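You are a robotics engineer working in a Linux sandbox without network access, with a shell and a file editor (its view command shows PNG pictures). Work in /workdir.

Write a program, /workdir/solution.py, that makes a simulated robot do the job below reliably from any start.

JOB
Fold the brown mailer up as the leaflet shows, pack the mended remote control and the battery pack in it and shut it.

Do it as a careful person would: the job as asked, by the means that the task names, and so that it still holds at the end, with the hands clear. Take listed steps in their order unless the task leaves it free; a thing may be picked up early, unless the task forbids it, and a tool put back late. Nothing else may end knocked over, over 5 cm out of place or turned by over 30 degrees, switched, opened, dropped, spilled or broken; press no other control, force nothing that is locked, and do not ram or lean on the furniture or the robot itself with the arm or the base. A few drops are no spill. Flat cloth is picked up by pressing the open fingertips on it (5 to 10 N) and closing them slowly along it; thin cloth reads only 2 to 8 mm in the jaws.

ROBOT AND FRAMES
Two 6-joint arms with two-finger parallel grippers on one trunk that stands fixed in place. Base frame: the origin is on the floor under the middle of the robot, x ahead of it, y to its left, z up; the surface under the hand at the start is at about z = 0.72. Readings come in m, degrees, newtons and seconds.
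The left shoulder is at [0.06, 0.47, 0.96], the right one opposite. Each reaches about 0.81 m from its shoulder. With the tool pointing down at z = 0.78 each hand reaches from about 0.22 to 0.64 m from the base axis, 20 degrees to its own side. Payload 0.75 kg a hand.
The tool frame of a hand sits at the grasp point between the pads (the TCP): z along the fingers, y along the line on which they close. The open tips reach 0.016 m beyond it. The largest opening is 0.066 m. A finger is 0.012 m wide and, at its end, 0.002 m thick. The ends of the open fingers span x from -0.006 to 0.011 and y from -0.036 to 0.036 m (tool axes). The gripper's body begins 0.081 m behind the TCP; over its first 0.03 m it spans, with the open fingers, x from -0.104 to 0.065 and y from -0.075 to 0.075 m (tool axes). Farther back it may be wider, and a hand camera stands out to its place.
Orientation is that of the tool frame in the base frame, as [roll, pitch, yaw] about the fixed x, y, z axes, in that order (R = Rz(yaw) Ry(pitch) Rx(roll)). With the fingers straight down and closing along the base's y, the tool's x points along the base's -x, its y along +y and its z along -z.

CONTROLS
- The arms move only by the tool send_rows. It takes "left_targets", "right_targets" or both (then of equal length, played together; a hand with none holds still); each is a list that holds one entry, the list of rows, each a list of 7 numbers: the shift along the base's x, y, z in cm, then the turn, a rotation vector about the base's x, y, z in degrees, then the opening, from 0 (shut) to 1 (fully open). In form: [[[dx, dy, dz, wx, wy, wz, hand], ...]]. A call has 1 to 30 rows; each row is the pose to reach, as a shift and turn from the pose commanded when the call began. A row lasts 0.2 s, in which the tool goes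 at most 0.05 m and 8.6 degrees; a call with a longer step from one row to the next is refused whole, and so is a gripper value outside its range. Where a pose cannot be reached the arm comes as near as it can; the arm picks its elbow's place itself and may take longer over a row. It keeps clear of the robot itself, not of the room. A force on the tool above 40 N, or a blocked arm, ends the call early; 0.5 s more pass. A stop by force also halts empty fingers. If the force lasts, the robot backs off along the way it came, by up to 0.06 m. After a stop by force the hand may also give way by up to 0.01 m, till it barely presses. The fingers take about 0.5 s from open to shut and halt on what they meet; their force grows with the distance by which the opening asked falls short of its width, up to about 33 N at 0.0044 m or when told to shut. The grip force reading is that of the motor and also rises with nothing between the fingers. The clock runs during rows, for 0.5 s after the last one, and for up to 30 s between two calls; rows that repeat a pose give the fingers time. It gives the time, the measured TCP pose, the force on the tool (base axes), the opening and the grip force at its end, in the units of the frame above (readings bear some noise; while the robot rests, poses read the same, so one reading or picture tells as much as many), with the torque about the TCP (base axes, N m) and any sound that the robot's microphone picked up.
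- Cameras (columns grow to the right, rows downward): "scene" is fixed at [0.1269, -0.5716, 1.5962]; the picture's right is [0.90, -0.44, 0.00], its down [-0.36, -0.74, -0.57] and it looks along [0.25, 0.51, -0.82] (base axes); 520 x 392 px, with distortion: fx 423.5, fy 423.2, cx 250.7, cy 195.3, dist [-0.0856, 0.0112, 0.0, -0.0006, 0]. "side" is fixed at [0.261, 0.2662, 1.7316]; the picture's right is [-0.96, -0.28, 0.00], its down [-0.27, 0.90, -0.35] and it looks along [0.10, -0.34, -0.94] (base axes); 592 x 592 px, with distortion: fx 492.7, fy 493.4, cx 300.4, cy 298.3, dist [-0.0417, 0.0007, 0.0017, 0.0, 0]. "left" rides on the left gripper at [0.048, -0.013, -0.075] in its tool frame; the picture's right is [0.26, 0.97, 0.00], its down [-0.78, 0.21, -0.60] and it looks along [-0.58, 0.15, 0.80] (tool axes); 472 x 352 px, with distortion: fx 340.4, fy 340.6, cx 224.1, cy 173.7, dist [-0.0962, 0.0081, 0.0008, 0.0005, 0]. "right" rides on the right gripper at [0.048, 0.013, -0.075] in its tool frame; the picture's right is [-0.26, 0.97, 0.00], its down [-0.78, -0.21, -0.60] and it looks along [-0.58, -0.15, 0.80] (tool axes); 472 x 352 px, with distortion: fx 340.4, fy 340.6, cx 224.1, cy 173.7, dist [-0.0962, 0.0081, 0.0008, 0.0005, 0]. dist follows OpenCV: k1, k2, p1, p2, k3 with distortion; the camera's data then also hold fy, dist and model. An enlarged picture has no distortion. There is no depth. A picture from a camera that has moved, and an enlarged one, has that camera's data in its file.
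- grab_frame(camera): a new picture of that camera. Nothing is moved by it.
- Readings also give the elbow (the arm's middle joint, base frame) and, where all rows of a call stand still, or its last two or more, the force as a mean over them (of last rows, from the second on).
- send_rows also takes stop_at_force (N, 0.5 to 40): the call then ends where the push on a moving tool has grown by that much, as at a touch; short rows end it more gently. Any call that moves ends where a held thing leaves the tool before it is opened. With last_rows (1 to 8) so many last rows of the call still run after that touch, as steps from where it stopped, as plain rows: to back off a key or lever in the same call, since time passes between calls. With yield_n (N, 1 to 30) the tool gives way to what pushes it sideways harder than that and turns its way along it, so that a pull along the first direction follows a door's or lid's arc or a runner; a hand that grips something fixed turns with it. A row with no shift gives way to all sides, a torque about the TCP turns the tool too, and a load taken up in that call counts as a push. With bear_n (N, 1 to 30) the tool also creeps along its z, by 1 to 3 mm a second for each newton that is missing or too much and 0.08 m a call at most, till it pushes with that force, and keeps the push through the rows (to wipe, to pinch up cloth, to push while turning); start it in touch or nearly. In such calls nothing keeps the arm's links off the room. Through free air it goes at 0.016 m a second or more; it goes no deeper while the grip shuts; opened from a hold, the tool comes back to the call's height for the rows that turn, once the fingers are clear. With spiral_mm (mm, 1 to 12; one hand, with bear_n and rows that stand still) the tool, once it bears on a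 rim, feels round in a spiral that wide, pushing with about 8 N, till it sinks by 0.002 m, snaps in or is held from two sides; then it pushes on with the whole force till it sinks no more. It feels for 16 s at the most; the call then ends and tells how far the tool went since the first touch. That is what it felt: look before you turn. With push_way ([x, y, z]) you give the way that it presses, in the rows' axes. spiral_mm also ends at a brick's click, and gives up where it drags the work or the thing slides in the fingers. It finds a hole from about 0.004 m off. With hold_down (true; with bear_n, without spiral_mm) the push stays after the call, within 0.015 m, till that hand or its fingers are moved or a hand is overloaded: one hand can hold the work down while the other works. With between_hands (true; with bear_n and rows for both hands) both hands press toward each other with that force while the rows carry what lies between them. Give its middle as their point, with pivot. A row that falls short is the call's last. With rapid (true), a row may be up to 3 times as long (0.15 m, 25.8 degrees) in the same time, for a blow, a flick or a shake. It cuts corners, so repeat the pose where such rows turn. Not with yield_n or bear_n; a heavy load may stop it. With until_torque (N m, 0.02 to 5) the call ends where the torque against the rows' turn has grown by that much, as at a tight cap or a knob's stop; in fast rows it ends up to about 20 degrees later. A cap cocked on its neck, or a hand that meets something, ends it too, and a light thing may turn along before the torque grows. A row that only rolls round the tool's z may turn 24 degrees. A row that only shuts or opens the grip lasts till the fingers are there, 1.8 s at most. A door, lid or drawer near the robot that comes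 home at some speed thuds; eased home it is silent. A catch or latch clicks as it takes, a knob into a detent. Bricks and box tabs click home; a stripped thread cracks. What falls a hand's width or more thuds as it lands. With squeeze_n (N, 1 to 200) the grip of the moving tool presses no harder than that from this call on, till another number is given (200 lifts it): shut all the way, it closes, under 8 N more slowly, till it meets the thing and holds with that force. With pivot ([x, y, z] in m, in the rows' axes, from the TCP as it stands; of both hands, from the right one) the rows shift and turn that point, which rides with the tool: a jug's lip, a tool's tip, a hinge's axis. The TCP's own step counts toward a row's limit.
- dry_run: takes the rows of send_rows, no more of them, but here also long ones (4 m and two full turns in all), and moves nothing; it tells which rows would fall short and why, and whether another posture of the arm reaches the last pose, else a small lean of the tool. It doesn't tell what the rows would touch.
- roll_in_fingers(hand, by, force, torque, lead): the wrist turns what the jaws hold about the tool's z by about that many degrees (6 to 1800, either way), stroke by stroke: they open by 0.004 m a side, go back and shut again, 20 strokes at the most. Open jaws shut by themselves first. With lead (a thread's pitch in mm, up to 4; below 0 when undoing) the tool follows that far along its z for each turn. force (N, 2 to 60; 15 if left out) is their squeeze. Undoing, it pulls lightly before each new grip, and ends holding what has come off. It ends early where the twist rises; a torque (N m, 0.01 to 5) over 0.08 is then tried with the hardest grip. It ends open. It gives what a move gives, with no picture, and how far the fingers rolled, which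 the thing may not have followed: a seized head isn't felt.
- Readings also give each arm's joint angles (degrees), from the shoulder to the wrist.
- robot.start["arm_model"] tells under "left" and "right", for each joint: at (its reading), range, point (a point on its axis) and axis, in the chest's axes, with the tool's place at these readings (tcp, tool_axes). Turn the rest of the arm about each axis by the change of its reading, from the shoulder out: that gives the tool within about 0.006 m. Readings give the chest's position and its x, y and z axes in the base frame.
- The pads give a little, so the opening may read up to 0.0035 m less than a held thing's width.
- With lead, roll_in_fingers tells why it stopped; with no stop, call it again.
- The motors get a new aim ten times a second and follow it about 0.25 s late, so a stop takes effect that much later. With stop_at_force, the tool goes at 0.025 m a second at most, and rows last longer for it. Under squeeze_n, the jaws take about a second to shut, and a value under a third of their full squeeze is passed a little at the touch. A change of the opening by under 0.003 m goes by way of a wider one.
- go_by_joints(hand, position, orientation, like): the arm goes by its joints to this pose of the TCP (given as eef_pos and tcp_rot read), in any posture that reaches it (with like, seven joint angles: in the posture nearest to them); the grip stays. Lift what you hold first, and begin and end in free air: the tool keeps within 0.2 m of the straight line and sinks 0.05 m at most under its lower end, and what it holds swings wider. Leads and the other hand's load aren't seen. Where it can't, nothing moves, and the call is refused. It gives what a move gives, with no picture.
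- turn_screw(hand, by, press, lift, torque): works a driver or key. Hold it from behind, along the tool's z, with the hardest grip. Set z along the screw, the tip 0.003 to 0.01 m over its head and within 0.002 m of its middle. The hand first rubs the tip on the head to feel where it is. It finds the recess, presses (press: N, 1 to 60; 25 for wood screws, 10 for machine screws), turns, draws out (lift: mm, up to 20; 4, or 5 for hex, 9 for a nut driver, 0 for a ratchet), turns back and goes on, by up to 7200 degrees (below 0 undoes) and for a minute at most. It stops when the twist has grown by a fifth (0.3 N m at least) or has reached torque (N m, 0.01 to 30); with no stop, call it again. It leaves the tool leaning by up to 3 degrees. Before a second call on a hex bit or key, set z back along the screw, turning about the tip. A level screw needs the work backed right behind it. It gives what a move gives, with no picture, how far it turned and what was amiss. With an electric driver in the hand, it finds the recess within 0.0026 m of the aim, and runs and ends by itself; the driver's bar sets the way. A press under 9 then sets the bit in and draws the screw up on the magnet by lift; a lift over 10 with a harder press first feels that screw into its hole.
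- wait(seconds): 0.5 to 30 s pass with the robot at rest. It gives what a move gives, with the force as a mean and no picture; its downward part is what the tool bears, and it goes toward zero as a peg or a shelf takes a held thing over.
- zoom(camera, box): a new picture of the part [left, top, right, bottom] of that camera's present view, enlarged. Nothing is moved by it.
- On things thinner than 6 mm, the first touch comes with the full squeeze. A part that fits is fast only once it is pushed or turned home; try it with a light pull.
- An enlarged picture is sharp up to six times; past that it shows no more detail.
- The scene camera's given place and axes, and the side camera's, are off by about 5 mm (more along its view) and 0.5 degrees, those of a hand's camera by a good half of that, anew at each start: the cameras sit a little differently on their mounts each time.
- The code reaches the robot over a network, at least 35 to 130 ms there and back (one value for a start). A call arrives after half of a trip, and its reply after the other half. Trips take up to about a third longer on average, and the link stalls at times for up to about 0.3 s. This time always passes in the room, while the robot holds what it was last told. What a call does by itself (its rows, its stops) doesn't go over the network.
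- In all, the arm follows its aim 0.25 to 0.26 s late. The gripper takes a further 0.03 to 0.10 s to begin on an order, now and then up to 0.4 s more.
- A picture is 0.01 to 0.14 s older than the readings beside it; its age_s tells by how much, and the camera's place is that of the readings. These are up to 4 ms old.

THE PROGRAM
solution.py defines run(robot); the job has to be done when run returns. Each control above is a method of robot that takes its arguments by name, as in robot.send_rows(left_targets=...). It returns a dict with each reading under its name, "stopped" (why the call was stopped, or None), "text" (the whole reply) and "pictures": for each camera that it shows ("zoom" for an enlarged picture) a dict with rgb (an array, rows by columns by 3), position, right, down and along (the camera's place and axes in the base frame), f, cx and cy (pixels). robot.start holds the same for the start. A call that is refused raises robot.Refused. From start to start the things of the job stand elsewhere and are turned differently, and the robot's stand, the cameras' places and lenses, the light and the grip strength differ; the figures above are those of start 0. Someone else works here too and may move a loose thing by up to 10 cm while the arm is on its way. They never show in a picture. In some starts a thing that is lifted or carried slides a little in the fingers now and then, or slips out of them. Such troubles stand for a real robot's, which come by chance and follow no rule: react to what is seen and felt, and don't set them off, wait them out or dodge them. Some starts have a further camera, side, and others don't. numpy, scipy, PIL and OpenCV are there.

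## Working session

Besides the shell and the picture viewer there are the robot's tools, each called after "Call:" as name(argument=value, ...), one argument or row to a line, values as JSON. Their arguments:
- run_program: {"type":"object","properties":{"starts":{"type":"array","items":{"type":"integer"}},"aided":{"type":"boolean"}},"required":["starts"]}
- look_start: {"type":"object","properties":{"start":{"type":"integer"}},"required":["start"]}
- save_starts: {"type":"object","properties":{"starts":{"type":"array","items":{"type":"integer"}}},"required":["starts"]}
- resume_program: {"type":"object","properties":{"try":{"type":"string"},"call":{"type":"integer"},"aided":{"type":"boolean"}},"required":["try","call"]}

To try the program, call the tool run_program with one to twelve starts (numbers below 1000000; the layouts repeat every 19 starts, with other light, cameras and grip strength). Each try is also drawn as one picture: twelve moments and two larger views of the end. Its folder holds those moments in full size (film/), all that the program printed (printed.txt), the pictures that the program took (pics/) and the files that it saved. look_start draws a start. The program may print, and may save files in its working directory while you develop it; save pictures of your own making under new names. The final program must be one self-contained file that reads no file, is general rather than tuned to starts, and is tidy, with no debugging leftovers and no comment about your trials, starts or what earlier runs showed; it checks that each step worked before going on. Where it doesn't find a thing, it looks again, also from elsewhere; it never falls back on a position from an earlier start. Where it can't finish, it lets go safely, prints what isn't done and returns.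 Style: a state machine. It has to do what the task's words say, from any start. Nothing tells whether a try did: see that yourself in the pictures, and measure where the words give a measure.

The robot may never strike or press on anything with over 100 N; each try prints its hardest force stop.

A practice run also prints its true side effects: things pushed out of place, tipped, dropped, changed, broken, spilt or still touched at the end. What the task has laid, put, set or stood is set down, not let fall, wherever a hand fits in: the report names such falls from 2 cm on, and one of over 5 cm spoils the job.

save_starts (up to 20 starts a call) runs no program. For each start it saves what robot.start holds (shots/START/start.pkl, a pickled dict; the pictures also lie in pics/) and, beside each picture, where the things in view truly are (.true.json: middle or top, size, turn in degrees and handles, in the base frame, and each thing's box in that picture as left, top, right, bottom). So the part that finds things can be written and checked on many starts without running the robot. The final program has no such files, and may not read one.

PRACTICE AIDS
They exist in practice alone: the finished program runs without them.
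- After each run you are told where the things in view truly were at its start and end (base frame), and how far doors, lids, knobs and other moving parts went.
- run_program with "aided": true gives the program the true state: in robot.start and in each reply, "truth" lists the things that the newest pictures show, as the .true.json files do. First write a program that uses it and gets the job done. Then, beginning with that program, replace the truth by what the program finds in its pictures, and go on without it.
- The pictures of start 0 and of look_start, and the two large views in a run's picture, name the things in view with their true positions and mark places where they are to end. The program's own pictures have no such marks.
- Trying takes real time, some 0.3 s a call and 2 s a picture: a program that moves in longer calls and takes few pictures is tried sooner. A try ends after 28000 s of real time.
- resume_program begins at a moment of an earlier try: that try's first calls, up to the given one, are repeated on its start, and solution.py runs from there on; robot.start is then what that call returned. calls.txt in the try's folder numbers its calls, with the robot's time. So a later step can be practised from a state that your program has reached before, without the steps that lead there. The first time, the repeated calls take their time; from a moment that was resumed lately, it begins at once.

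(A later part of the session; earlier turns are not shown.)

```bash
cd /workdir; cat dev/h.py dev/mk2.py dev/dry2.py dev/ld.py dev/tm.py dev/lib.py; ls runs | tail -12; ls runs/078_start0 | head -80
```

```text
# ======== development harness
import pickle, time, base64, traceback, zlib
from PIL import Image
np.set_printoptions(precision=1,suppress=True,linewidth=170)
_print=print
def print(*a,**k):
    with open('log.txt','a') as f: _print(*a,file=f,**k)
TN={'front':'front wall','back':'back wall','lid':'lid','flap':'tuck flap'}
for s_,n_ in ((1,'right'),(-1,'left')):
    for a_,b_ in (('front ear','front ear'),('back ear','back ear'),('wing','lid wing'),('outer','outer wall'),('top','wall top'),('inner','inner wall')): TN[a_,s_]=n_+' '+b_
def short(n): return n if isinstance(n,str) else ('R' if n[1]>0 else 'L')+''.join(w[0] for w in n[0].split())
class D: T={}; fresh=set(); gauge=np.zeros(3); calls=0; k=0; job=None; marks=0; pics={}; cpu=0
def upd(r):
    for t in r.get('truth',[]) or []: n=t['name'].replace('brown mailer ',''); D.T[n]=t; D.fresh.add(n)
def to_mine(x,y,yaw):
    p=turn(Z,D.gauge[2])[:2,:2]@[x-330,y]+[330,0]+D.gauge[:2]; return np.r_[p,yaw+D.gauge[2]]
def truth(like):
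    m=Mailer(0,0,0); m.state[3:]=like[3:]; known=np.zeros(len(like),bool); known[:3]=True
    for k,n in TN.items():
        if n in D.fresh: m[k]=D.T[n]['now']; known[figure(k)]=True
    Rb=turn(Z,D.T['brown mailer']['yaw'])
    for k,c,sg in (('front','front ear',1),('back','back ear',-1),('lid','wing',-1)):
        v=[q*np.array(D.T[TN[c,q]]['axis'])@Rb for q in (1,-1) if TN[c,q] in D.fresh]
        if v and not known[figure(k)] and (k!='lid' or known[figure('back')]):
            v=np.mean(v,0); m[k]=(np.degrees(np.arctan2(sg*v[2],-v[1]))+90)%360-90-(m['back'] if k=='lid' else 0); known[figure(k)]=True
    F=m.frames(); A=[[0,0]]; B=[D.T['brown mailer']['centre'][:2]]
    for k,n in TN.items():
        i=q=NAMES.index(k); ok=True
        while q: ok&=known[q+2]; q=PARENT[q]
        if not ok or n not in D.fresh or not isinstance(k,str) and k[0] not in('outer','top','inner'): continue
        A.append((F[0][i]@HINGE[i]+F[1][i])[:2]); B.append(D.T[n]['pivot'][:2])
        P=OUTLINES[i]; c=np.r_[(P.min(0)+P.max(0))/2,1.5]
        if k in('front','back','lid') or k[0] in('outer','top'): A.append((F[0][i]@c+F[1][i])[:2]); B.append(D.T[n]['centre'][:2])
    A=np.array(A);B=np.array(B)*1000; a=A-A.mean(0); b=B-B.mean(0); y0=np.radians(D.T['brown mailer']['yaw'])
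    yaw=np.arctan2((a[:,0]*b[:,1]-a[:,1]*b[:,0]).sum()+1000*np.sin(y0),(a*b).sum()+1000*np.cos(y0))
    m.state[:3]=to_mine(*(B.mean(0)-rot_z(yaw)[:2,:2]@A.mean(0)),np.degrees(yaw)); return m.state,known
class Spy:
    def __init__(s,r):
        s.r=r; s.start=dict(r.start); s.Refused=r.Refused; upd(r.start)
        if STATE: s.start['pictures']={n:dict(right=X,down=Y,along=Z,position=X) for n in HANDS}
    def __getattr__(s,n):
        def f(**k):
            D.calls+=1
            if n not in('grab_frame','zoom'): D.fresh=set()
            r=getattr(s.r,n)(**k); upd(r)
            if r.get('stopped'): print('   STOP',r['stopped'][:75])
            for line in r.get('text','').split('\n'):
                if any(w in line.lower() for w in ('click','thud','sound','crack','heard','short','reach')): print('   TEXT',line[:200])
            return r
        return f
_init=View.__init__
def init(s,p,arm=None):
    _init(s,p,arm); s.raw=(p,pickle.loads(pickle.dumps(arm.__dict__)) if arm else None)
View.__init__=init
def dump(kind,views,**more):
    D.k+=1; name='%s%02d'%(kind,D.k)
    raws=[(dict(p,rgb=cv2.imencode('.png',p['rgb'])[1].tobytes()),a) for p,a in (v.raw for v in views)]
    pickle.dump(dict(views=raws,T=D.T,fresh=D.fresh,gauge=D.gauge,**more),open(name+'.pkl','wb')); return name
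def show(st,known=None,ref=None,lim=3):
    return ' '.join('%s=%.0f'%(short(n),st[figure(n)]) for n in NAMES[1:] if (known is None or known[figure(n)]) and abs(st[figure(n)]-(0 if ref is None else ref[figure(n)]))>=lim)
_measure=measure
def measure(m,views,creases):
    before=m.state.copy(); t0=time.process_time(); ok=_measure(m,views,creases); got=m.state.copy(); cpu=time.process_time()-t0
    if 'brown mailer' not in D.T:
        name=dump('look',views,before=before,creases=creases,got=got); print(name,'%.0fs'%D.job.body.reply['clock'],ok,got[:3],show(got,ref=D.last,lim=2.5)); D.last=got; return ok
    tr,known=truth(got); name=dump('look',views,before=before,creases=creases,truth=tr,known=known,got=got)
    want=np.array([n in creases and len(creases)<8 for n in NAMES[1:]]); e=got-tr
    print(name,'%.0fs'%D.job.body.reply['clock'],tr[:3],show(tr,known,np.where(np.r_[0,0,0,want],-999,D.last),2.5),'| err',e[:3],show(e,known,lim=3.5),'' if ok else 'NOT OK')
    D.last=np.where(known,tr,D.last)
    if TRUST: m.state[:]=np.where(known,tr,before); return True
    return ok
D.last=np.zeros(19)
_spot=spot
def spot(it,views):
    ok=_spot(it,views); t=[x for n,x in D.T.items() if it.name in n]
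    if not t: print(dump('item',views,item=it.name),ok,it.state); return ok
    t=t[0]; tr=to_mine(*np.array(t['centre'][:2])*1000,t['yaw']+90*(it.colour=='dark')); e=it.state-tr; e[2]=(e[2]+90)%180-90
    print(dump('item',views,item=it.name,truth=tr),ok,tr,'err',e)
    if TRUST: it.state[:]=tr; return True
    return ok
_survey=Hands.survey
def survey(s):
    views=_survey(s)
    if 'brown mailer' in D.T:
        tr=truth(s.mailer.state)[0]; D.gauge=np.r_[0,0,s.mailer.state[2]-tr[2]]; D.gauge[:2]=s.mailer.state[:2]-to_mine(*tr[:3])[:2]
    print(dump('survey',views,got=s.mailer.state),'gauge',D.gauge,[np.degrees(a.offsets) for a in s.arms]); return views
Hands.survey=survey
def mark(job,state):
    D.marks+=1; S=dict(arms={a.name:a.__dict__ for a in job.arms},mailer=job.mailer.state,attempts=job.attempts,unpacked=len(job.unpacked),state=state,gauge=D.gauge,last=D.last,clock=job.body.reply['clock'],calls=D.calls)
    pickle.dump(S,open('mark%02d.pkl'%D.marks,'wb')); print('-- m%d %s (call %d)'%(D.marks,state,D.calls)) if state!=D.state else None; D.state=state
    if state==STOP_AT: raise SystemExit
D.state=None
for n_ in 'begin side_creases lid_up front_wall back_wall ears walls_upright side_walls pack lid_flaps shut'.split():
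    def w_(s,f=getattr(Job,n_),n=n_): mark(s,n); return f(s)
    setattr(Job,n_,w_)
def note(job,arm,tag=''):
    w=job.way(arm); tr,known=truth(job.mailer.state); F=w.frame
    print('    ',tag,arm.name[0],'miss',arm.miss()@F*1000,'F',arm.force@F,'op %.1f'%(arm.opening*1000),'box',tr[:3]-job.mailer.state[:3],show(tr,known,job.mailer.state,4))
_play=Body.play
def play(s,*ways,**o):
    _play(s,*ways,**o); st=[f for f in traceback.extract_stack() if f.name in NOTES]
    if st and 'brown mailer' in D.T and not any(f.name in('settle','go','stand_back','resume') for f in traceback.extract_stack()): note(D.job,ways[0].arm,'%s:%d'%(st[-1].name,st[-1].lineno))
Body.play=play
def setup(robot):
    job=D.job=Job(Spy(robot)); state='begin'
    if STATE:
        S=pickle.loads(base64.b64decode(STATE))
        for a in job.arms: a.__dict__.update(S['arms'][a.name])
        job.mailer.state[:]=S['mailer']; job.attempts=S['attempts']; job.unpacked=job.unpacked[2-S['unpacked']:]; state=S['state']; D.gauge=S['gauge']; D.last=S['last']; D.calls=S['calls']
    return job,state
def run(robot):
    job,state=setup(robot)
    try: job.run(state)
    except SystemExit: pass
    except Exception: print(traceback.format_exc())
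    _print(open('log.txt').read().strip().split('\n')[-1][:200])
import sys,glob,base64,pickle,re
# mk2.py [TRUST=1] [STOP_AT='x'] [NOTES=[..]] [FROM='run/mark'] [EXTRA='file']
o=dict(TRUST=0,STOP_AT=None,NOTES=[],FROM=None,EXTRA=None)
for a in sys.argv[1:]: k,v=a.split('=',1); o[k]=v.split(',') if k=='NOTES' else int(v) if k=='TRUST' else v
src=''.join(open(f).read() for f in sorted(glob.glob('/workdir/src/[a-y]_*.py'))); st=''
if o['FROM']:
    r,k=o['FROM'].split('/'); D=glob.glob('/workdir/runs/%03d_*'%int(r))[0]; raw=open(D+'/mark%02d.pkl'%int(k),'rb').read(); st=base64.b64encode(raw).decode(); S=pickle.loads(raw)
    print(D.split('/')[-1],S['state'],'clock',S['clock'],[l.strip()[:40] for l in open(D+'/calls.txt') if l.split()[0].isdigit() and abs(int(l.split()[0])-S['calls'])<=1],'call',S['calls'])
s=src+'\nSTATE=%r\n'%st+''.join('%s=%r\n'%(k,o[k]) for k in ('TRUST','STOP_AT','NOTES'))+open('/workdir/dev/h.py').read()+(open(o['EXTRA']).read() if o['EXTRA'] else '')
compile(s,'solution.py','exec'); open('/workdir/solution.py','w').write(s)
# dry run of the production moves: perfect arms; reach, slab, table, card, hand-hand
exec(open('/workdir/dev/lib.py').read()); import traceback
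g=open('/workdir/dev/geo.py').read(); exec(g[g.index('def boxpts'):])
from scipy.spatial import cKDTree
EXEMPT={'raise_back':'back lid flap wing','fold_front':'front','fold_back':'back lid flap wing','fold_ear':'ear','right_front':'front','right_back':'back','raise_side':'outer top inner ear','roll_side':'outer top inner ear','clamp':'front','unclamp':'front','fold_flap':'flap','fold_wing':'wing','shut_lid':'lid flap wing back','pinch_up':'top inner'}
def short(n): return n if isinstance(n,str) else ('R' if n[1]>0 else 'L')+''.join(w[0] for w in n[0].split())
def dry(k,off=(0,0,0),lim=6,only=None,setup=None,state='begin'):
    class Rb: start=pickle.load(open('/workdir/shots/%d/start.pkl'%k,'rb')); Refused=KeyError
    t=json.load(open(glob.glob('/workdir/shots/%d/pics/*scene.true.json'%k)[0])); t=t if isinstance(t,list) else t.get('things',t)
    for f in glob.glob('/workdir/shots/%d/pics/*.true.json'%k): u=json.load(open(f)); t+=u if isinstance(u,list) else u['things']
    T={x['name']:x for x in t}; secs=[0]; seen=set()
    def play(s,*ways,**o):
        n=max(len(w.rows) for w in ways); secs[0]+=0.2*n+0.6; worst={}; st=[f for f in traceback.extract_stack() if f.filename.endswith(('e_hands.py','f_job.py'))]; fn=[f.name for f in st]
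        ex=' '.join(EXEMPT.get(f,'') for f in fn).split(); m=job.mailer; FR=m.frames()
        def put(k,v,i,l=''):
            if k not in worst or v<worst[k][0]: worst[k]=(round(float(v)),i,str(l))
        for w in ways: w.stay(n-len(w.rows))
        for i in range(n):
            for w in ways: a=w.arm; a.q=a.goal=w.rows[i][0]; a.grip=w.rows[i][1]; a.push=w.rows[i][2]; a.opening=0.066*a.grip
            if only and not set(only)&set(fn): continue
            C={}
            for h,a in s.arms.items(): tip,R=a.pose(); P,L=handpts(66*a.grip,-a.side); C[h]=tip*1000+P@R.T,L
            for w in ways:
                a=w.arm; P,L=C[a.name]; h=a.name[0]; q=a.q
                put(h+'room',np.degrees(min((q-JOINT_LOW).min(),(JOINT_HIGH-q).min(),abs(q[4]),q[2]-0.3)),i,np.degrees(q).round())
                mm=(L!='tip')&(L!='fing'); z=P[mm,2]-720; put(h+'table',z.min(),i,L[mm][z.argmin()])
                kk=np.maximum(P[:,0]-185,P[:,2]-840); put(h+'slab',kk.min(),i,L[kk.argmin()])
                for name,Rp,tp,poly in zip(NAMES,*FR,OUTLINES):
                    if abs(Rp[2,2]-1)<1e-3 and tp[2]<725 or any(z in str(name) for z in ex): continue
                    p=(P-tp)@Rp; mm=(np.abs(p[:,2]-1.5)<9)&(L!='tip')
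                    if mm.any(): sd=polyd(p[mm,:2],poly); dd=np.hypot(np.maximum(sd,0),p[mm,2]-1.5)-1.5; put(h+':'+short(name),dd.min()+4,i,L[mm][dd.argmin()])
            D=cKDTree(C['left'][0]).query(C['right'][0][::2])[0]; put('hands',D.min()-4-20*('survey' in fn),i,C['right'][1][::2][D.argmin()])
        if s.__dict__.get('width') and a.grip==0: a.opening=s.width/1000
        if fn[-1]=='nip': ways[0].arm.opening=0.06
        bad={k:v for k,v in worst.items() if v[0]<lim}; key=(st[-1].lineno,tuple(bad))
        if bad and key not in seen: seen.add(key); print(k,'>'.join(fn[1:]),st[-1].lineno,'of',n,bad)
    Body.play=play; Body.regain=Body.take=Body.settle=lambda s,*a,**k:None; Body.wait=lambda s,t:secs.__setitem__(0,secs[0]+t)
    job=Job(Rb); job.picture=lambda arm=None:None; first=[1]; G=globals()
    def measure(m,v,c):
        if m['front']>80 and first: first.pop(); m.state[:3]+=off; 
        if m['back ear',-1]>80 and m['front']==86: m['front']=m['back']=80
        job.body.width=0; return True
    def search(m,*a): x=T['brown mailer']; m.state[:3]=*np.array(x['centre'][:2])*1000,x['yaw']
    def spot(it,v): x=[T[n] for n in T if it.name in n][0]; it.state[:]=*np.array(x['centre'][:2])*1000,x['yaw']+90*(it.colour=='dark'); job.body.width=it.size[it.colour=='dark']; return True
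    G.update(measure=measure,search=search,spot=spot,fit=lambda *a,**k:None)
    def rec(): traceback.print_exc(limit=-4); raise GiveUp('dry')
    job.recover=lambda:(_ for _ in ()).throw(GiveUp('dry'))
    add=Way.add
    def add2(s,q):
        try: add0(s,q)
        except Trouble: print(k,'UNREACHABLE',[(f.name,f.lineno) for f in traceback.extract_stack() if f.filename.endswith(('e_hands.py','f_job.py'))][1:],None if q is None else np.degrees(q),np.degrees(s.q)); raise
    Way.add=add2
    if setup: setup(job)
    job.run(state); print(k,'%.0f s'%secs[0])
add0=Way.add
if __name__=='__main__':
    for k in eval(sys.argv[1]): dry(k,*[eval(a) for a in sys.argv[2:]])
exec(open('/workdir/dev/lib.py').read())
def short(n): return n if isinstance(n,str) else ('R' if n[1]>0 else 'L')+''.join(w[0] for w in n[0].split())
def load(f):
    d=pickle.load(open(f,'rb')); vs=[]; arms={}
    for p,a in d['views']:
        p=dict(p,rgb=cv2.imdecode(np.frombuffer(p['rgb'],np.uint8),1)); arm=None
        if a: arm=arms.setdefault(a['name'],Arm.__new__(Arm)); arm.__dict__.update(a)
        vs.append(View(p,arm))
    d['views']=vs; d['arms']=list(arms.values()); return d
def mk(st): m=Mailer(0,0,0); m.state[:]=st; return m
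def tstate(d): return np.where(d['known'],d['truth'],d['before'])
def show(st,known=None,lim=3): return ' '.join('%s=%.0f'%(short(n),st[figure(n)]) for n in NAMES[1:] if (known is None or known[figure(n)]) and abs(st[figure(n)])>=lim)
def grid_im(ims,cols,out):
    while len(ims)%cols: ims.append(ims[0]*0)
    cv2.imwrite(out,np.vstack([np.hstack(ims[i:i+cols]) for i in range(0,len(ims),cols)]))
# offline test of measure: tm.py glob [mode]   mode 0 normal, 1 = picture of the previous look (step failed)
exec(open('/workdir/dev/ld.py').read()); cv2.setNumThreads(1)
def one(a):
    f,prev,mode=a; d=load(f); p=load(prev) if prev else d
    if len(d['creases'])>8: return None
    m=mk(d['before']); t=d
    if mode:
        if not d['creases']: return None
        t=p
    tr=np.where(t['known'],t['truth'],np.nan); t0=time.time(); ok=measure(m,t['views'],d['creases'],tstate(p)); e=m.state-tr
    e=np.nan_to_num(e); k=t['known'].copy()
    for s in (1,-1):
        if tstate(t)[figure(('outer',s))]>80: k[figure(('front ear',s))]=k[figure(('back ear',s))]=False
    return f[5:-4],ok,m.q,e,k,time.time()-t0,show(tstate(t),np.array([0,0,0]+[n in d['creases'] for n in NAMES[1:]],bool),0)
if __name__=='__main__':
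    from multiprocessing import Pool
    jobs=[]
    for r in sorted(glob.glob('runs/'+sys.argv[1])):
        fs=sorted(glob.glob(r+'/look*.pkl')); jobs+=[(f,fs[i-1] if i else None,int(sys.argv[2])) for i,f in enumerate(fs)]
    R=[r for r in Pool(2).map(one,jobs,1) if r]; E=np.array([np.where(r[4],r[3],np.nan) for r in R])
    for n,ok,q,e,k,t,tr in R:
        if not ok or np.abs(e[:2]).max()>2 or abs(e[2])>1 or np.abs(e[3:]*k[3:]).max()>float(sys.argv[3] if sys.argv[3:] else 3.5): print(n,ok,'%d %.2f'%q,e[:3],show(e,k,2.5),'| truth',tr)
    print('rms',dict(zip(['x','y','yaw']+[short(n) for n in NAMES[1:]],np.sqrt(np.nanmean(E**2,0)).round(1).tolist())))
    print('n',len(R),'time',np.mean([r[5] for r in R]),max(r[5] for r in R),'agree pct',np.percentile([r[2][1] for r in R],[0,5,25,50])*100)
import glob,pickle,json,time,sys,os
for f in sorted(glob.glob('/workdir/src/[a-y]_*.py')): exec(compile(open(f).read(),f,'exec'))
sys.path.insert(0,'/workdir/dev'); from mont import mont
np.set_printoptions(precision=1,suppress=True,linewidth=190)
def overlay(v,m,scale=2):
    im=cv2.resize(v.rgb[...,::-1].copy(),None,fx=scale,fy=scale,interpolation=cv2.INTER_CUBIC)
    im=np.clip(255*(im/255.)**0.75,0,255).astype(np.uint8)
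    pts,panel,tg,nr,w=v.matches(m.frames(),2); px=v.project(pts)
    for p,t,ww in zip(px,tg,w):
        ok=ww>0 and np.linalg.norm(p-t)<1.5
        cv2.circle(im,tuple(np.round((p+0.5)*scale-0.5).astype(int).tolist()),1,((0,255,0) if ww>0.5 else (255,255,0)) if ok else (0,0,255),-1)
    return im
074_start4
075_start0
075_start1
075_start2
076_start0
077_start0
077_start1
077_start2
078_start0
078_start1
078_start2
078_start4
calls.txt
film
film.png
item18.pkl
item19.pkl
item20.pkl
item21.pkl
item23.pkl
item24.pkl
log.txt
look02.pkl
look03.pkl
look04.pkl
look05.pkl
look06.pkl
look07.pkl
look08.pkl
look09.pkl
look10.pkl
look11.pkl
look12.pkl
look13.pkl
look14.pkl
look15.pkl
look16.pkl
look17.pkl
look22.pkl
look25.pkl
look26.pkl
look27.pkl
look28.pkl
look29.pkl
look30.pkl
look31.pkl
mark01.pkl
mark02.pkl
mark03.pkl
mark04.pkl
mark05.pkl
mark06.pkl
mark07.pkl
mark08.pkl
mark09.pkl
mark10.pkl
mark11.pkl
mark12.pkl
mark13.pkl
mark14.pkl
mark15.pkl
mark16.pkl
mark17.pkl
mark18.pkl
mark19.pkl
mark20.pkl
mark21.pkl
mark22.pkl
mark23.pkl
mark24.pkl
mark25.pkl
mark26.pkl
mark27.pkl
mark28.pkl
mark29.pkl
mark30.pkl
mark31.pkl
pics
printed.txt
solution.py
survey01.pkl
```

View /workdir/start0/pics/000_scene.png

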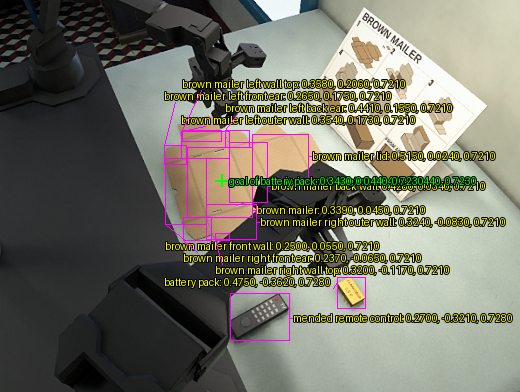

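```bash
cd /workdir; cut -c1-210 runs/078_start4/log.txt; echo; tail -32 runs/078_start0/log.txt | cut -c1-210
```

```text
-- m1 begin (call 0)
survey01 gauge [ 1.8 -0.3 -0.2] [array([-0.4, -0.2, -0.4,  0.8, -0.6,  0.9]), array([-0.6,  0.2,  0.4,  1.2, -0.3,  0.6])]
look02 34s [282.5   6.6 -89.4]  | err [ 0.1 -0.2 -0. ]  
-- m2 side_creases (call 30)
     slide:1065 l miss [-0.4 -1.3 -2.1] F [-2.   2.6 -2.4] op 0.1 box [27.9 -5.8 -0.3] 
look03 43s [310.4   0.8 -89.7]  | err [ 0.3 -0.   0. ]  
     pinch_up:1086 r miss [ 0.6 -0.6  0.4] F [-3.   4.7 25.2] op 64.8 box [ 0.1  0.1 -0. ] 
     pinch_up:1086 r miss [ 2.2 -3.2  0.2] F [ 2.6 -3.4 21.2] op 60.1 box [-1.3 -0.8 -0. ] 
     pinch_up:1093 r miss [ 0.9 -3.5 -0.4] F [ 5.8 -5.2 23.9] op 58.8 box [-1.8 -0.5  0.2] Rt=15 Ri=12
     pinch_up:1093 r miss [-1.6  2.1 -2.3] F [ 4.1 -0.5 20.6] op 43.8 box [-1.8 -0.4  0.2] Rt=8
     pinch_up:1094 r miss [ 0.  -1.1 -0.3] F [-1.3  1.1 -2. ] op 65.9 box [-2.2 -0.3  0.2] Rt=8
look04 62s [308.1   0.6 -89.4] Rt=8 | err [ 0.1 -0.1  0. ]  
     pinch_up:1086 r miss [ 1.3 -0.8  0.5] F [-3.8  1.7 23.1] op 65.3 box [ 0.  -0.2 -0. ] 
     pinch_up:1086 r miss [ 4.1 -5.2  0.3] F [ 2.1 -4.4 23. ] op 59.7 box [-2.1 -1.9 -0.3] 
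     pinch_up:1093 r miss [ 2.4 -5.1 -0.1] F [ 5.4 -5.1 21.9] op 58.3 box [-4.4 -1.2  0.8] Rt=24 Ri=7
     pinch_up:1093 r miss [ 2.1 -4.8  0.2] F [ 8.6 -5.2 25.6] op 56.3 box [-4.3 -1.2  0.9] Rt=43 Ri=12
     pinch_up:1094 r miss [ 2.3 -1.9 -0.2] F [ 0.5  0.6 -2.3] op 66.3 box [-3.4  0.2  1. ] Rt=16
look05 82s [304.8   0.8 -88.5] Rt=16 | err [-0.1 -0.1  0.1]  
     slide:1065 l miss [-0.  -0.8 -0.7] F [-1.7  2.3 -3.5] op 0.1 box [ 8.1 -0.6 -1. ] 
look06 90s [312.9   0.2 -89.5]  | err [ 0.1 -0.1  0.1]  
     pinch_up:1086 l miss [-0.1 -0.5 -1.2] F [ 2.5 -0.1 24.1] op 65.5 box [ 0.2 -0.   0.1] 
     pinch_up:1086 l miss [ 0.8 -1.8 -1.1] F [ 2.  -3.  20.8] op 60.9 box [-0.8  0.6  0. ] 
     pinch_up:1093 l miss [-0.2 -1.6 -1.7] F [ 4.2 -2.6 21.2] op 59.6 box [-2.2  0.4 -0.7] Lt=18 Li=12
     pinch_up:1093 l miss [-2.3  2.4 -3.3] F [ 2.7  1.6 18.3] op 46.9 box [-2.9  0.5 -0.7] Lt=13
     pinch_up:1094 l miss [ 0.1 -2.3 -2. ] F [ 0.4  1.2 -1.5] op 65.5 box [-3.8  0.6 -0.4] Lt=13
look07 108s [309.    0.8 -89.9] Lt=13 | err [0.3 0.  0.1]  
-- m6 lid_up (call 75)
     raise_back:1101 l miss [ 2.7 -2.2 -1.2] F [-3.7  1.4 19.5] op 65.1 box [ 0.2 -0.   0. ] 
     raise_back:1101 l miss [ 3.4  0.7 -1.3] F [-4.9  7.1 15.9] op 62.5 box [ 1.1 -0.2  0.3] 
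     raise_back:1106 l miss [ 4.2 -1.1 -2.1] F [-3.5  5.4 17.1] op 61.9 box [ 1.7 -0.2  1.1] back=9
     raise_back:1107 l miss [-0.6 -1.8 -0.4] F [-0.3  0.3 -2.1] op 66.1 box [-2.  -1.6  1.5] 
     raise_back:1108 l miss [-0.4  1.1  2.2] F [-3.6  0.7 16.7] op 0.0 box [-1.4 -2.4  1.7] back=8 lid=5
     raise_back:1114 r miss [ 0.7  1.4 -1.3] F [-0.9  3.1 -3.2] op 39.6 box [-1.8 -3.  -0.2] back=37
     raise_back:1115 l miss [-0.1 -1.  -0.7] F [-1.6  2.8 -2.2] op 0.0 box [-1.5 -3.7 -0.1] back=37
look08 146s [307.3  -2.9 -90. ] back=37 lid=2 | err [ 0.  -0.2 -0. ]  
-- m8 front_wall (call 91)
     slide:1065 l miss [ 0.3  2.1 -0. ] F [-2.8  3.6 -2.7] op 0.1 box [71.2  4.7  0.3] back=33
look09 157s [378.5   1.8 -89.7] back=33 | err [-0.1  0.2  0. ]  
     pinch_up:1086 r miss [-0.1 -0.5  0.6] F [-3.4  1.8 25.4] op 65.9 box [-0.1  0.1  0. ] 
     pinch_up:1086 r miss [ 0.2 -4.5  0.1] F [ 1.1 -3.2 25.6] op 61.4 box [-2.4  0.3 -0. ] 
     pinch_up:1093 r miss [ 0.7 -3.9 -0.7] F [ 1.4 -5.7 26.5] op 60.7 box [-3.4  0.7  0.6] front=24
     pinch_up:1093 r miss [ 0.7 -4.  -0.6] F [ 6.3 -9.  32. ] op 59.8 box [-3.4  1.   0.7] front=44
     pinch_up:1094 r miss [-0.5 -1.5 -2.9] F [-3.4  3.4 -1.8] op 66.3 box [-2.1  1.7  0.4] front=17
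look10 173s [376.3   3.5 -89.3] front=17 Rfe=0 Lfe=1 | err [-0.6 -0.1  0.1]  
     fold_front:1133 l miss [-0.  -0.5 -0.6] F [-3.1  0.5 13.6] op 0.0 box [0.1 0.  0. ] 
     fold_front:1139 r miss [ 1.5 -1.  -1.8] F [-1.2  1.2 -0.7] op 26.1 box [6.7 2.1 1.1] front=44
     fold_front:1141 l miss [ 1.2  0.3 -0.9] F [-3.4  1.4 13.5] op 0.0 box [6.5 1.6 1.2] front=42
     fold_front:1144 r miss [-3.2 -4.6  2.5] F [ 0.  -4.9 13.3] op 27.4 box [6.5 1.7 1.2] front=142 Rfe=-16 Lfe=-16
     fold_front:1147 r miss [ 0.4  0.7 -1.7] F [-2.7  2.3 -0.9] op 26.1 box [6.6 1.8 1.2] front=85 Rfe=-8 Lfe=-8
     fold_front:1148 l miss [-0.5  1.3  0.1] F [-2.2  3.7 -1.8] op 0.0 box [6.7 1.5 1.2] front=85 Rfe=-8 Lfe=-8
look11 207s [383.1   5.  -88.1] front=85 Rfe=-8 Lfe=-8 | err [-0.3 -0.3  0. ] Rfe=10 Lfe=10 
-- m11 back_wall (call 122)
     fold_back:1157 l miss [ 1.2 -0.3 -0.8] F [-1.4 -1.  18.8] op 66.3 box [-0.   1.2 -0.2] 
     fold_back:1162 r miss [-1.7 -1.2 -1.1] F [1.1 1.  2.6] op 28.3 box [-0.2  1.  -0.4] back=134 lid=9
     fold_back:1163 l miss [-0.5  0.3  2.2] F [-2.9  4.5 -1.6] op 0.0 box [-1.6  0.4 -0.6] back=134 lid=9
     fold_back:1170 l miss [3.6 4.  1.6] F [-3.2  4.7 10.4] op 0.0 box [-4.1  0.8  0.1] back=141 lid=14 Lbe=-8
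     fold_back:1173 l miss [0.1 0.6 0. ] F [-3.   6.  -1.8] op 0.0 box [-8.9  1.   1.3] back=131 lid=7 Rbe=-8 Lbe=-8
     fold_back:1178 r miss [ 0.7  3.4 -1.2] F [-0.6  2.9 -3.5] op 53.0 box [-20.3  -1.7  -5.7] back=85 Rbe=-8 Lbe=-8
look12 249s [362.9   3.6 -93.9] back=85 lid=3 Rbe=-8 Lbe=-8 | err [-0.3 -0.1  0.1]  
-- m13 ears (call 135)
     slide:1065 l miss [-0.1  0.8 -1.5] F [-2.1  3.  -2.6] op 0.2 box [20.4 -2.5  2.8] 
look13 258s [382.8   1.5 -91.1]  | err [-0.1 -0.   0.1]  
look14 306s [382.3   1.4 -91.5] front=82 back=80 Rfe=84 Rbe=87 | err [-0.3  0.2 -0.1]  
look15 354s [382.4   0.3 -91.4] front=81 back=80 Lfe=85 Lbe=84 | err [-0.5  0.1 -0. ]  
-- m16 walls_upright (call 168)
look16 386s [381.   -0.3 -90.5] front=85 back=86 | err [-0.7 -0.1 -0.4]  
-- m18 side_walls (call 179)
     raise_side:1237 r miss [ 1.8 -0.4 -0.6] F [ 3.7 -1.5  4.4] op 0.1 box [2.4 2.6 1.2] Rfe=90 Ro=90 Rt=80 Ri=9
     raise_side:1239 r miss [ 1.7 -0.5 -0.7] F [-1.3  2.  -1.9] op 0.1 box [2.5 2.5 1.1] Ro=50 Rt=45
look17 410s [383.4   2.1 -89.4] front=89 Ro=49 | err [-0.3  0.7 -0. ]  
     roll_side:1250 r miss [-1.  -1.4 -1.2] F [ 4.3 -1.9  3.7] op 60.9 box [-0.1 -0.3 -0.1] Rfe=90 Ro=90 Rt=89 Ri=13
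     roll_side:1250 r miss [-1.1  1.3  6. ] F [ 3.8 -1.1  7.2] op 8.6 box [0.3 0.4 0.3] Ro=90 Rt=70 Ri=110
     roll_side:1251 r miss [-1.   1.2  6.6] F [ 4.2 -1.1  5.3] op 8.3 box [0.3 0.4 0.3] Ro=90 Rt=70 Ri=110
   TEXT heard: click, click
     roll_side:1252 r miss [-1.1  0.4  2.4] F [-2.2  1.7  8.4] op 8.9 box [0.3 0.4 0.3] Ro=90 Rt=81 Ri=100
     roll_side:1253 r miss [-0.3 -0.  -1.3] F [-3.8  1.7 -1.1] op 33.1 box [0.4 0.4 0.2] Ro=90 Rt=81 Ri=99
look18 436s [382.6   1.4 -89.5] Rfe=90 Rbe=90 Ro=90 Rt=81 Ri=99 | err [-0.3  0.2 -0.3] Rfe=-4 Rbe=-6 
     raise_side:1237 l miss [-1.4 -0.3  0. ] F [ 3.2 -2.   3.5] op 0.3 box [ 3.6 -6.  -1.6] Lfe=90 Lbe=90 Lo=90 Lt=76 Li=10
     raise_side:1239 l miss [-0.8  0.6 -0.5] F [-2.1  3.7 -2.4] op 0.3 box [ 3.5 -6.  -1.5] Lo=49 Lt=42
look19 459s [386.1  -4.6 -91.1] Lo=49 | err [ 0.3 -1.1  0.3]  
     roll_side:1250 l miss [-0.4 -0.1 -1.8] F [ 4.4 -2.1  3.7] op 61.0 box [-0.3  0.1  0.2] Lfe=90 Lbe=90 Lo=90 Lt=92 Li=8
   STOP stopped in row 21 (left hand): the held thing left the tool; the commanded 
   TEXT heard: click, click
     roll_side:1250 l miss [-1.5  3.8  5.3] F [1.2 0.8 2.7] op 10.0 box [ 1.6 -0.7  0.2] Lbe=90 Lo=90 Lt=80 Li=99
     roll_side:1251 l miss [-1.1  3.9  5.8] F [ 2.1 -0.2  2.9] op 8.3 box [ 1.6 -0.9  0.2] Lbe=90 Lo=90 Lt=81 Li=100
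     roll_side:1252 l miss [-0.6  3.8  4.6] F [-2.8  2.4  9.3] op 9.0 box [ 1.6 -0.8  0.2] Lbe=90 Lo=90 Lt=81 Li=100
     roll_side:1253 l miss [-0.8  1.4 -0.7] F [-3.7  2.4 -0.3] op 33.1 box [ 1.6 -0.6  0.2] Lbe=90 Lo=90 Lt=81 Li=98
look20 488s [387.3  -3.9 -90.5] Lfe=90 Lo=90 Lt=81 Li=98 | err [-0.7  0.2 -0.1] Lfe=-5 
-- m21 pack (call 230)
     pack:1462 r miss [ 0.4 -0.4 -1.6] F [-2.6  2.4  0.6] op 66.0 box [-0.1 -0.1 -0. ] Lbe=90
item21 False [ 332.4 -328.3  -25.2] err [ 48.2 187.2 -61.8]
     pack:1467 r miss [ 0.5 -0.5 -0.3] F [ 1.7 -3.5  1.3] op 66.0 box [0. 0. 0.] 
item22 False [ 332.4 -328.3  -25.2] err [-60.   55.9 -52.8]
     pack:1474 r miss [-0.2 -0.4 -0.1] F [ 0.1 -2.   2.1] op 66.0 box [0. 0. 0.] 
     pack:1475 r miss [-0.3  1.5 -0.1] F [-0.5 -2.2  2.2] op 41.3 box [0. 0. 0.] 
     pack:1480 r miss [ 1.5 -0.2 -0.8] F [-1.   0.2 -3. ] op 41.3 box [0. 0. 0.] 
     pack:1484 r miss [-0.2 -0.7  0.1] F [ 4.3 -4.9  5.5] op 41.3 box [3.6 0.  0.8] Lbe=90
     pack:1486 r miss [ 0.9  0.6 -1.5] F [-2.3  2.6 -1.3] op 48.4 box [ 1.8 -0.7  0.6] 
look23 521s [389.2  -4.7 -90. ]  | err [-2.   0.5 -0. ] front=4 
     pack:1462 r miss [ 1.4  0.3 -2.1] F [-2.3  1.4  0.4] op 66.0 box [ 0. -0. -0.] Lbe=90
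item24 True [ 486.1 -395.  -116.2] err [-10.1 -31.9  14.2]
     pack:1467 r miss [ 1.6 -0.1  0.7] F [ 0.2 -4.3  1. ] op 66.0 box [0. 0. 0.] 
item25 True [ 486.1 -395.  -116.2] err [ 0.  -0.6  0.7]
     pack:1474 r miss [ 0.9  0.1 -0.8] F [ 0.4 -4.4  2. ] op 66.0 box [0. 0. 0.] Lbe=90
     pack:1475 r miss [ 0.8  1.1 -1. ] F [ 0.4 -1.8  2.2] op 55.2 box [0. 0. 0.] Lbe=90
     pack:1480 r miss [ 2.1 -1.7 -1.5] F [ 0.5  3.3 -2.3] op 55.2 box [0. 0. 0.] Lbe=90
     pack:1484 r miss [ 1.2 -0.8 -0.2] F [ 4.7 -3.8  4. ] op 55.2 box [-0.1  0.  -0. ] Lbe=90
     pack:1486 r miss [ 1.   0.5 -0.5] F [-3.3  1.8 -2. ] op 62.1 box [-0.1  0.  -0. ] 
look26 554s [389.2  -4.7 -90. ]  | err [-1.6  0.2  0. ]  
-- m24 lid_flaps (call 264)
     fold_flap:1266 r miss [0.6 1.3 3.6] F [ 2.  -2.5  4.3] op 11.2 box [ 0.5  1.7 -0.1] flap=106
   STOP stopped in row 5 (right hand): the held thing left the tool; the commanded 
   STOP stopped (right hand): the held thing left the tool; the commanded pose is n
     fold_flap:1270 r miss [ -1.2  -2.  -13.2] F [-0.4  2.9 -2.7] op 30.1 box [0.8 1.7 0.1] 
     fold_wing:1278 r miss [  1.1   8.7 -12.6] F [ 2.7 -4.2  0.8] op 0.0 box [4.1 5.  1.1] lid=-5 Rw=138
     fold_wing:1278 r miss [  2.    7.  -13.7] F [-1.3  2.8 -3.1] op 0.0 box [4.5 4.9 0.6] Rw=82
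     fold_wing:1279 r miss [  2.1   7.  -13.2] F [-0.9  3.8 -3. ] op 0.0 box [4.4 4.8 0.5] Rw=82
look27 610s [396.8 -13.2 -89.1] flap=55 Rw=82 | err [-0.5  0.5  0.1] Rw=5 
     fold_wing:1278 l miss [10.2 17.5  1.8] F [ 4.9 -1.3  3.9] op 0.1 box [ 2.3 -3.  -0.4] back=91 lid=12 Lbe=90 Lw=25
     fold_wing:1278 l miss [ 1.8  4.1 -1.9] F [-1.1  2.7 -2.3] op 0.1 box [-0.1  4.6  4.7] back=91 lid=5 Lbe=90 Lw=15
     fold_wing:1279 l miss [ 0.6  1.8 -1.5] F [-1.4  3.8 -2.5] op 0.1 box [-0.3  3.9  4.3] back=91 Lbe=90 Lw=10
look28 646s [396.3  -9.4 -84.8] flap=48 Lw=10 | err [ 0.2  0.8 -0.2] lid=5 Lw=75 
     fold_wing:1278 l miss [ 9.6 15.4 -1.2] F [ 4.2 -1.4  2.9] op 0.0 box [-1.1 -2.5 -0.7] back=91 lid=11 Lbe=90 Lw=25
     fold_wing:1278 l miss [ 1.6  1.1 -3. ] F [-1.1  3.  -3.1] op 0.0 box [-3.6  2.7  3.5] back=91 Lbe=90 Lw=15
     fold_wing:1279 l miss [-0.2  0.9 -2.4] F [-1.   1.8 -2.1] op 0.0 box [-3.5  2.   3. ] back=91 Lbe=90
look29 683s [392.7  -8.4 -82.2] back=91 flap=44 Lbe=90 Lw=11 | err [ 0.8  0.6 -0.2] lid=4 Lbe=-6 Lw=74 
     fold_wing:1278 l miss [-0.4  5.3  1.5] F [ 3.4 -2.2  1.8] op 0.1 box [ 2.5  0.7 -0.3] Lw=147
     fold_wing:1278 l miss [-0.7  2.4  0.6] F [-2.2  2.5 -2.5] op 0.1 box [ 2.2  0.4 -0.4] Lw=87
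     fold_wing:1279 l miss [-0.3  3.1  0.2] F [-0.5  2.7 -2.3] op 0.1 box [ 2.2  0.4 -0.4] Lw=87
look30 717s [395.2  -8.1 -82.4] flap=46 Lw=87 | err [ 0.2  0.7 -0. ]  
-- m29 shut (call 336)
     shut_lid:1287 l miss [ 8.1 -2.4 -9.4] F [-1.   2.7  8.8] op 65.8 box [-0.1 -0.1 -0. ] 
   STOP stopped in row 21 (right hand): the held thing left the tool; the commanded
   STOP stopped in row 2 (right hand): the force on the tool passed its limit at 47
shut: stopped in row 2 (right hand): the force on the tool passed its limit at 47 N (the readings are from after the stop); the commanded pose is now the measured one
look31 746s [375.6 -17.2 -83.8] lid=26 flap=79 Rt=95 Ri=85 | err [-16.3  -1.4  -0.1] lid=-28 flap=-33 Rt=-14 Ri=13 
     shut_lid:1287 l miss [ 7.2 -3.3 -8.7] F [ 0.1 -0.2  9.5] op 65.8 box [-0.   0.1 -0.1] 
   STOP stopped in row 18 (right hand): the held thing left the tool; the commanded
     shut_lid:1297 r miss [-0.7 -8.4 -4.1] F [-2.6  1.1  4.5] op 38.1 box [-4.4  1.4 -1.5] lid=72 flap=116 Rw=88
     shut_lid:1301 r miss [ 1.9 -2.  -2.1] F [ 1.6 -1.3 12.3] op 66.2 box [-8.3 -2.  -2.2] lid=91 flap=88 Rw=89
     shut_lid:1303 r miss [ 1.4  0.8 -0.8] F [-0.5  2.4 -2.7] op 66.2 box [-8.3 -2.  -2.2] lid=91 flap=88 Rw=89
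     shut_lid:1304 l miss [-3.8  2.1  6. ] F [-2.2  2.  -1.8] op 65.8 box [-7.7 -4.  -1.9] lid=91 Rw=89
look32 784s [367.9 -21.2 -85.6] lid=91 Rw=89 Lw=89 | err [ 0.1  0.7 -0.1] lid=-8 
The mailer is folded, packed and shut.

     fold_wing:1279 r miss [0.3 1.2 0.7] F [-0.6  3.3 -3. ] op 0.0 box [ 4.   6.1 -0.5] Rw=86
look26 611s [380.7  12.7 -88.2] flap=53 Rw=86 | err [-0.2  0.2  0. ] Lo=4 
     fold_wing:1278 l miss [-0.8  6.6  5.7] F [ 3.3 -4.1  1.8] op 0.0 box [ 1.  -1.7  0. ] lid=-6 Lw=152
     fold_wing:1278 l miss [0.2 5.5 2.2] F [-1.3  3.5 -3. ] op 0.0 box [ 1.1 -2.   0. ] Lw=90
     fold_wing:1279 l miss [0.7 5.8 1.6] F [-0.3  3.9 -2.9] op 0.0 box [ 1.1 -2.   0. ] Lw=90
look27 649s [381.9  10.5 -88.1] flap=53 Lw=90 | err [-0.4  0.3 -0.1]  
-- m27 shut (call 299)
     shut_lid:1287 l miss [ 3.9 -2.2 -5.2] F [-2.   0.7 10.9] op 65.5 box [-0.1  0.1 -0.1] 
     shut_lid:1297 r miss [ -1.2 -14.7  -8.2] F [ 3.6 -3.7  6.7] op 38.9 box [0.8 0.2 0.5] lid=78 flap=80
     shut_lid:1301 r miss [ 0.  -4.1  3.9] F [ 7.3 -6.1 18.7] op 66.2 box [1.1 0.1 0.6] lid=87
     shut_lid:1303 r miss [ 0.1  0.5 -2.6] F [-2.3  1.7 -2.3] op 65.9 box [1.1 0.6 0.5] lid=54
     shut_lid:1304 l miss [-0.2  0.5  0.8] F [-0.   0.7 -2.3] op 65.6 box [1.2 0.1 0.7] lid=54
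look28 684s [383.1  10.7 -87.3] front=91 back=91 lid=54 flap=53 Rw=88 Lw=90 | err [-0.8  0.1  0.1] lid=34 flap=37 
     shut_lid:1287 l miss [ 3.7 -1.3 -4.9] F [-0.7  1.7 13.8] op 66.0 box [-0.  0. -0.] 
     shut_lid:1297 r miss [ 1.3 -8.7 -6. ] F [-0.2 -0.8  5.1] op 37.1 box [ 1.1 -0.4  0.8] lid=86
     shut_lid:1301 r miss [-1.5 -3.6  3.9] F [ 6.6 -6.3 20.9] op 65.9 box [ 1.1 -0.3  0.8] lid=86
     shut_lid:1303 r miss [-0.8 -0.1 -0.8] F [-1.   2.2 -2.3] op 65.9 box [ 1.7 -0.1  1. ] 
     shut_lid:1304 l miss [ 2.3 -2.  -2.8] F [-0.3 -0.5 -1.6] op 65.4 box [ 1.5 -0.9  1.2] 
look29 716s [384.6   9.7 -86.1] lid=54 flap=53 Rw=88 Lw=90 | err [-0.5  0.4 -0. ] lid=34 flap=37 
     shut_lid:1287 l miss [ 4.7 -3.2 -6.1] F [-1.7  2.3 11.9] op 65.5 box [ 0. -0. -0.] 
     shut_lid:1297 r miss [-2.9 -8.5 -6. ] F [-0.3 -1.3  4.2] op 37.3 box [ 1.3 -0.4  0.7] lid=86
     shut_lid:1301 r miss [-3.5 -4.1  3.7] F [ 8.  -7.8 20.1] op 65.9 box [ 1.3 -0.4  0.7] lid=86
     shut_lid:1303 r miss [-0.9  2.2 -1.4] F [-1.7  2.5 -3. ] op 65.9 box [ 2.  -0.1  0.9] 
     shut_lid:1304 l miss [-0.6 -1.  -0.5] F [-1.4  0.9 -1.5] op 65.3 box [ 1.4 -1.1  1. ] 
look30 750s [386.1   8.6 -85.2] lid=54 flap=53 Rw=88 Lw=90 | err [-0.6  0.4  0. ] lid=34 flap=37 
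     shut_lid:1287 l miss [ 5.4 -2.8 -6.2] F [-0.9  1.6 10.7] op 65.8 box [-0.   0.1 -0. ] 
     shut_lid:1297 r miss [  2.2 -10.2  -6.8] F [ 0.5 -0.5  4.5] op 37.2 box [ 1.2 -0.4  0.7] lid=86
     shut_lid:1301 r miss [ 0.3 -4.5  3.8] F [ 7.1 -7.2 20.6] op 66.4 box [ 1.3 -0.3  0.8] lid=86
     shut_lid:1303 r miss [ 1.4 -0.4 -0.3] F [-1.5  2.4 -2.7] op 66.4 box [ 1.6 -0.   1. ] 
     shut_lid:1304 l miss [-2.1  1.2  1.7] F [-1.8  2.9 -2. ] op 65.5 box [ 1.8 -1.   1. ] 
look31 785s [387.9   7.7 -84.2] lid=54 flap=53 Rw=88 Lw=90 | err [-0.5  0.5  0.1] lid=34 flap=37 
Not done: could not shut the lid; the steps from 'shut' on are left.
```

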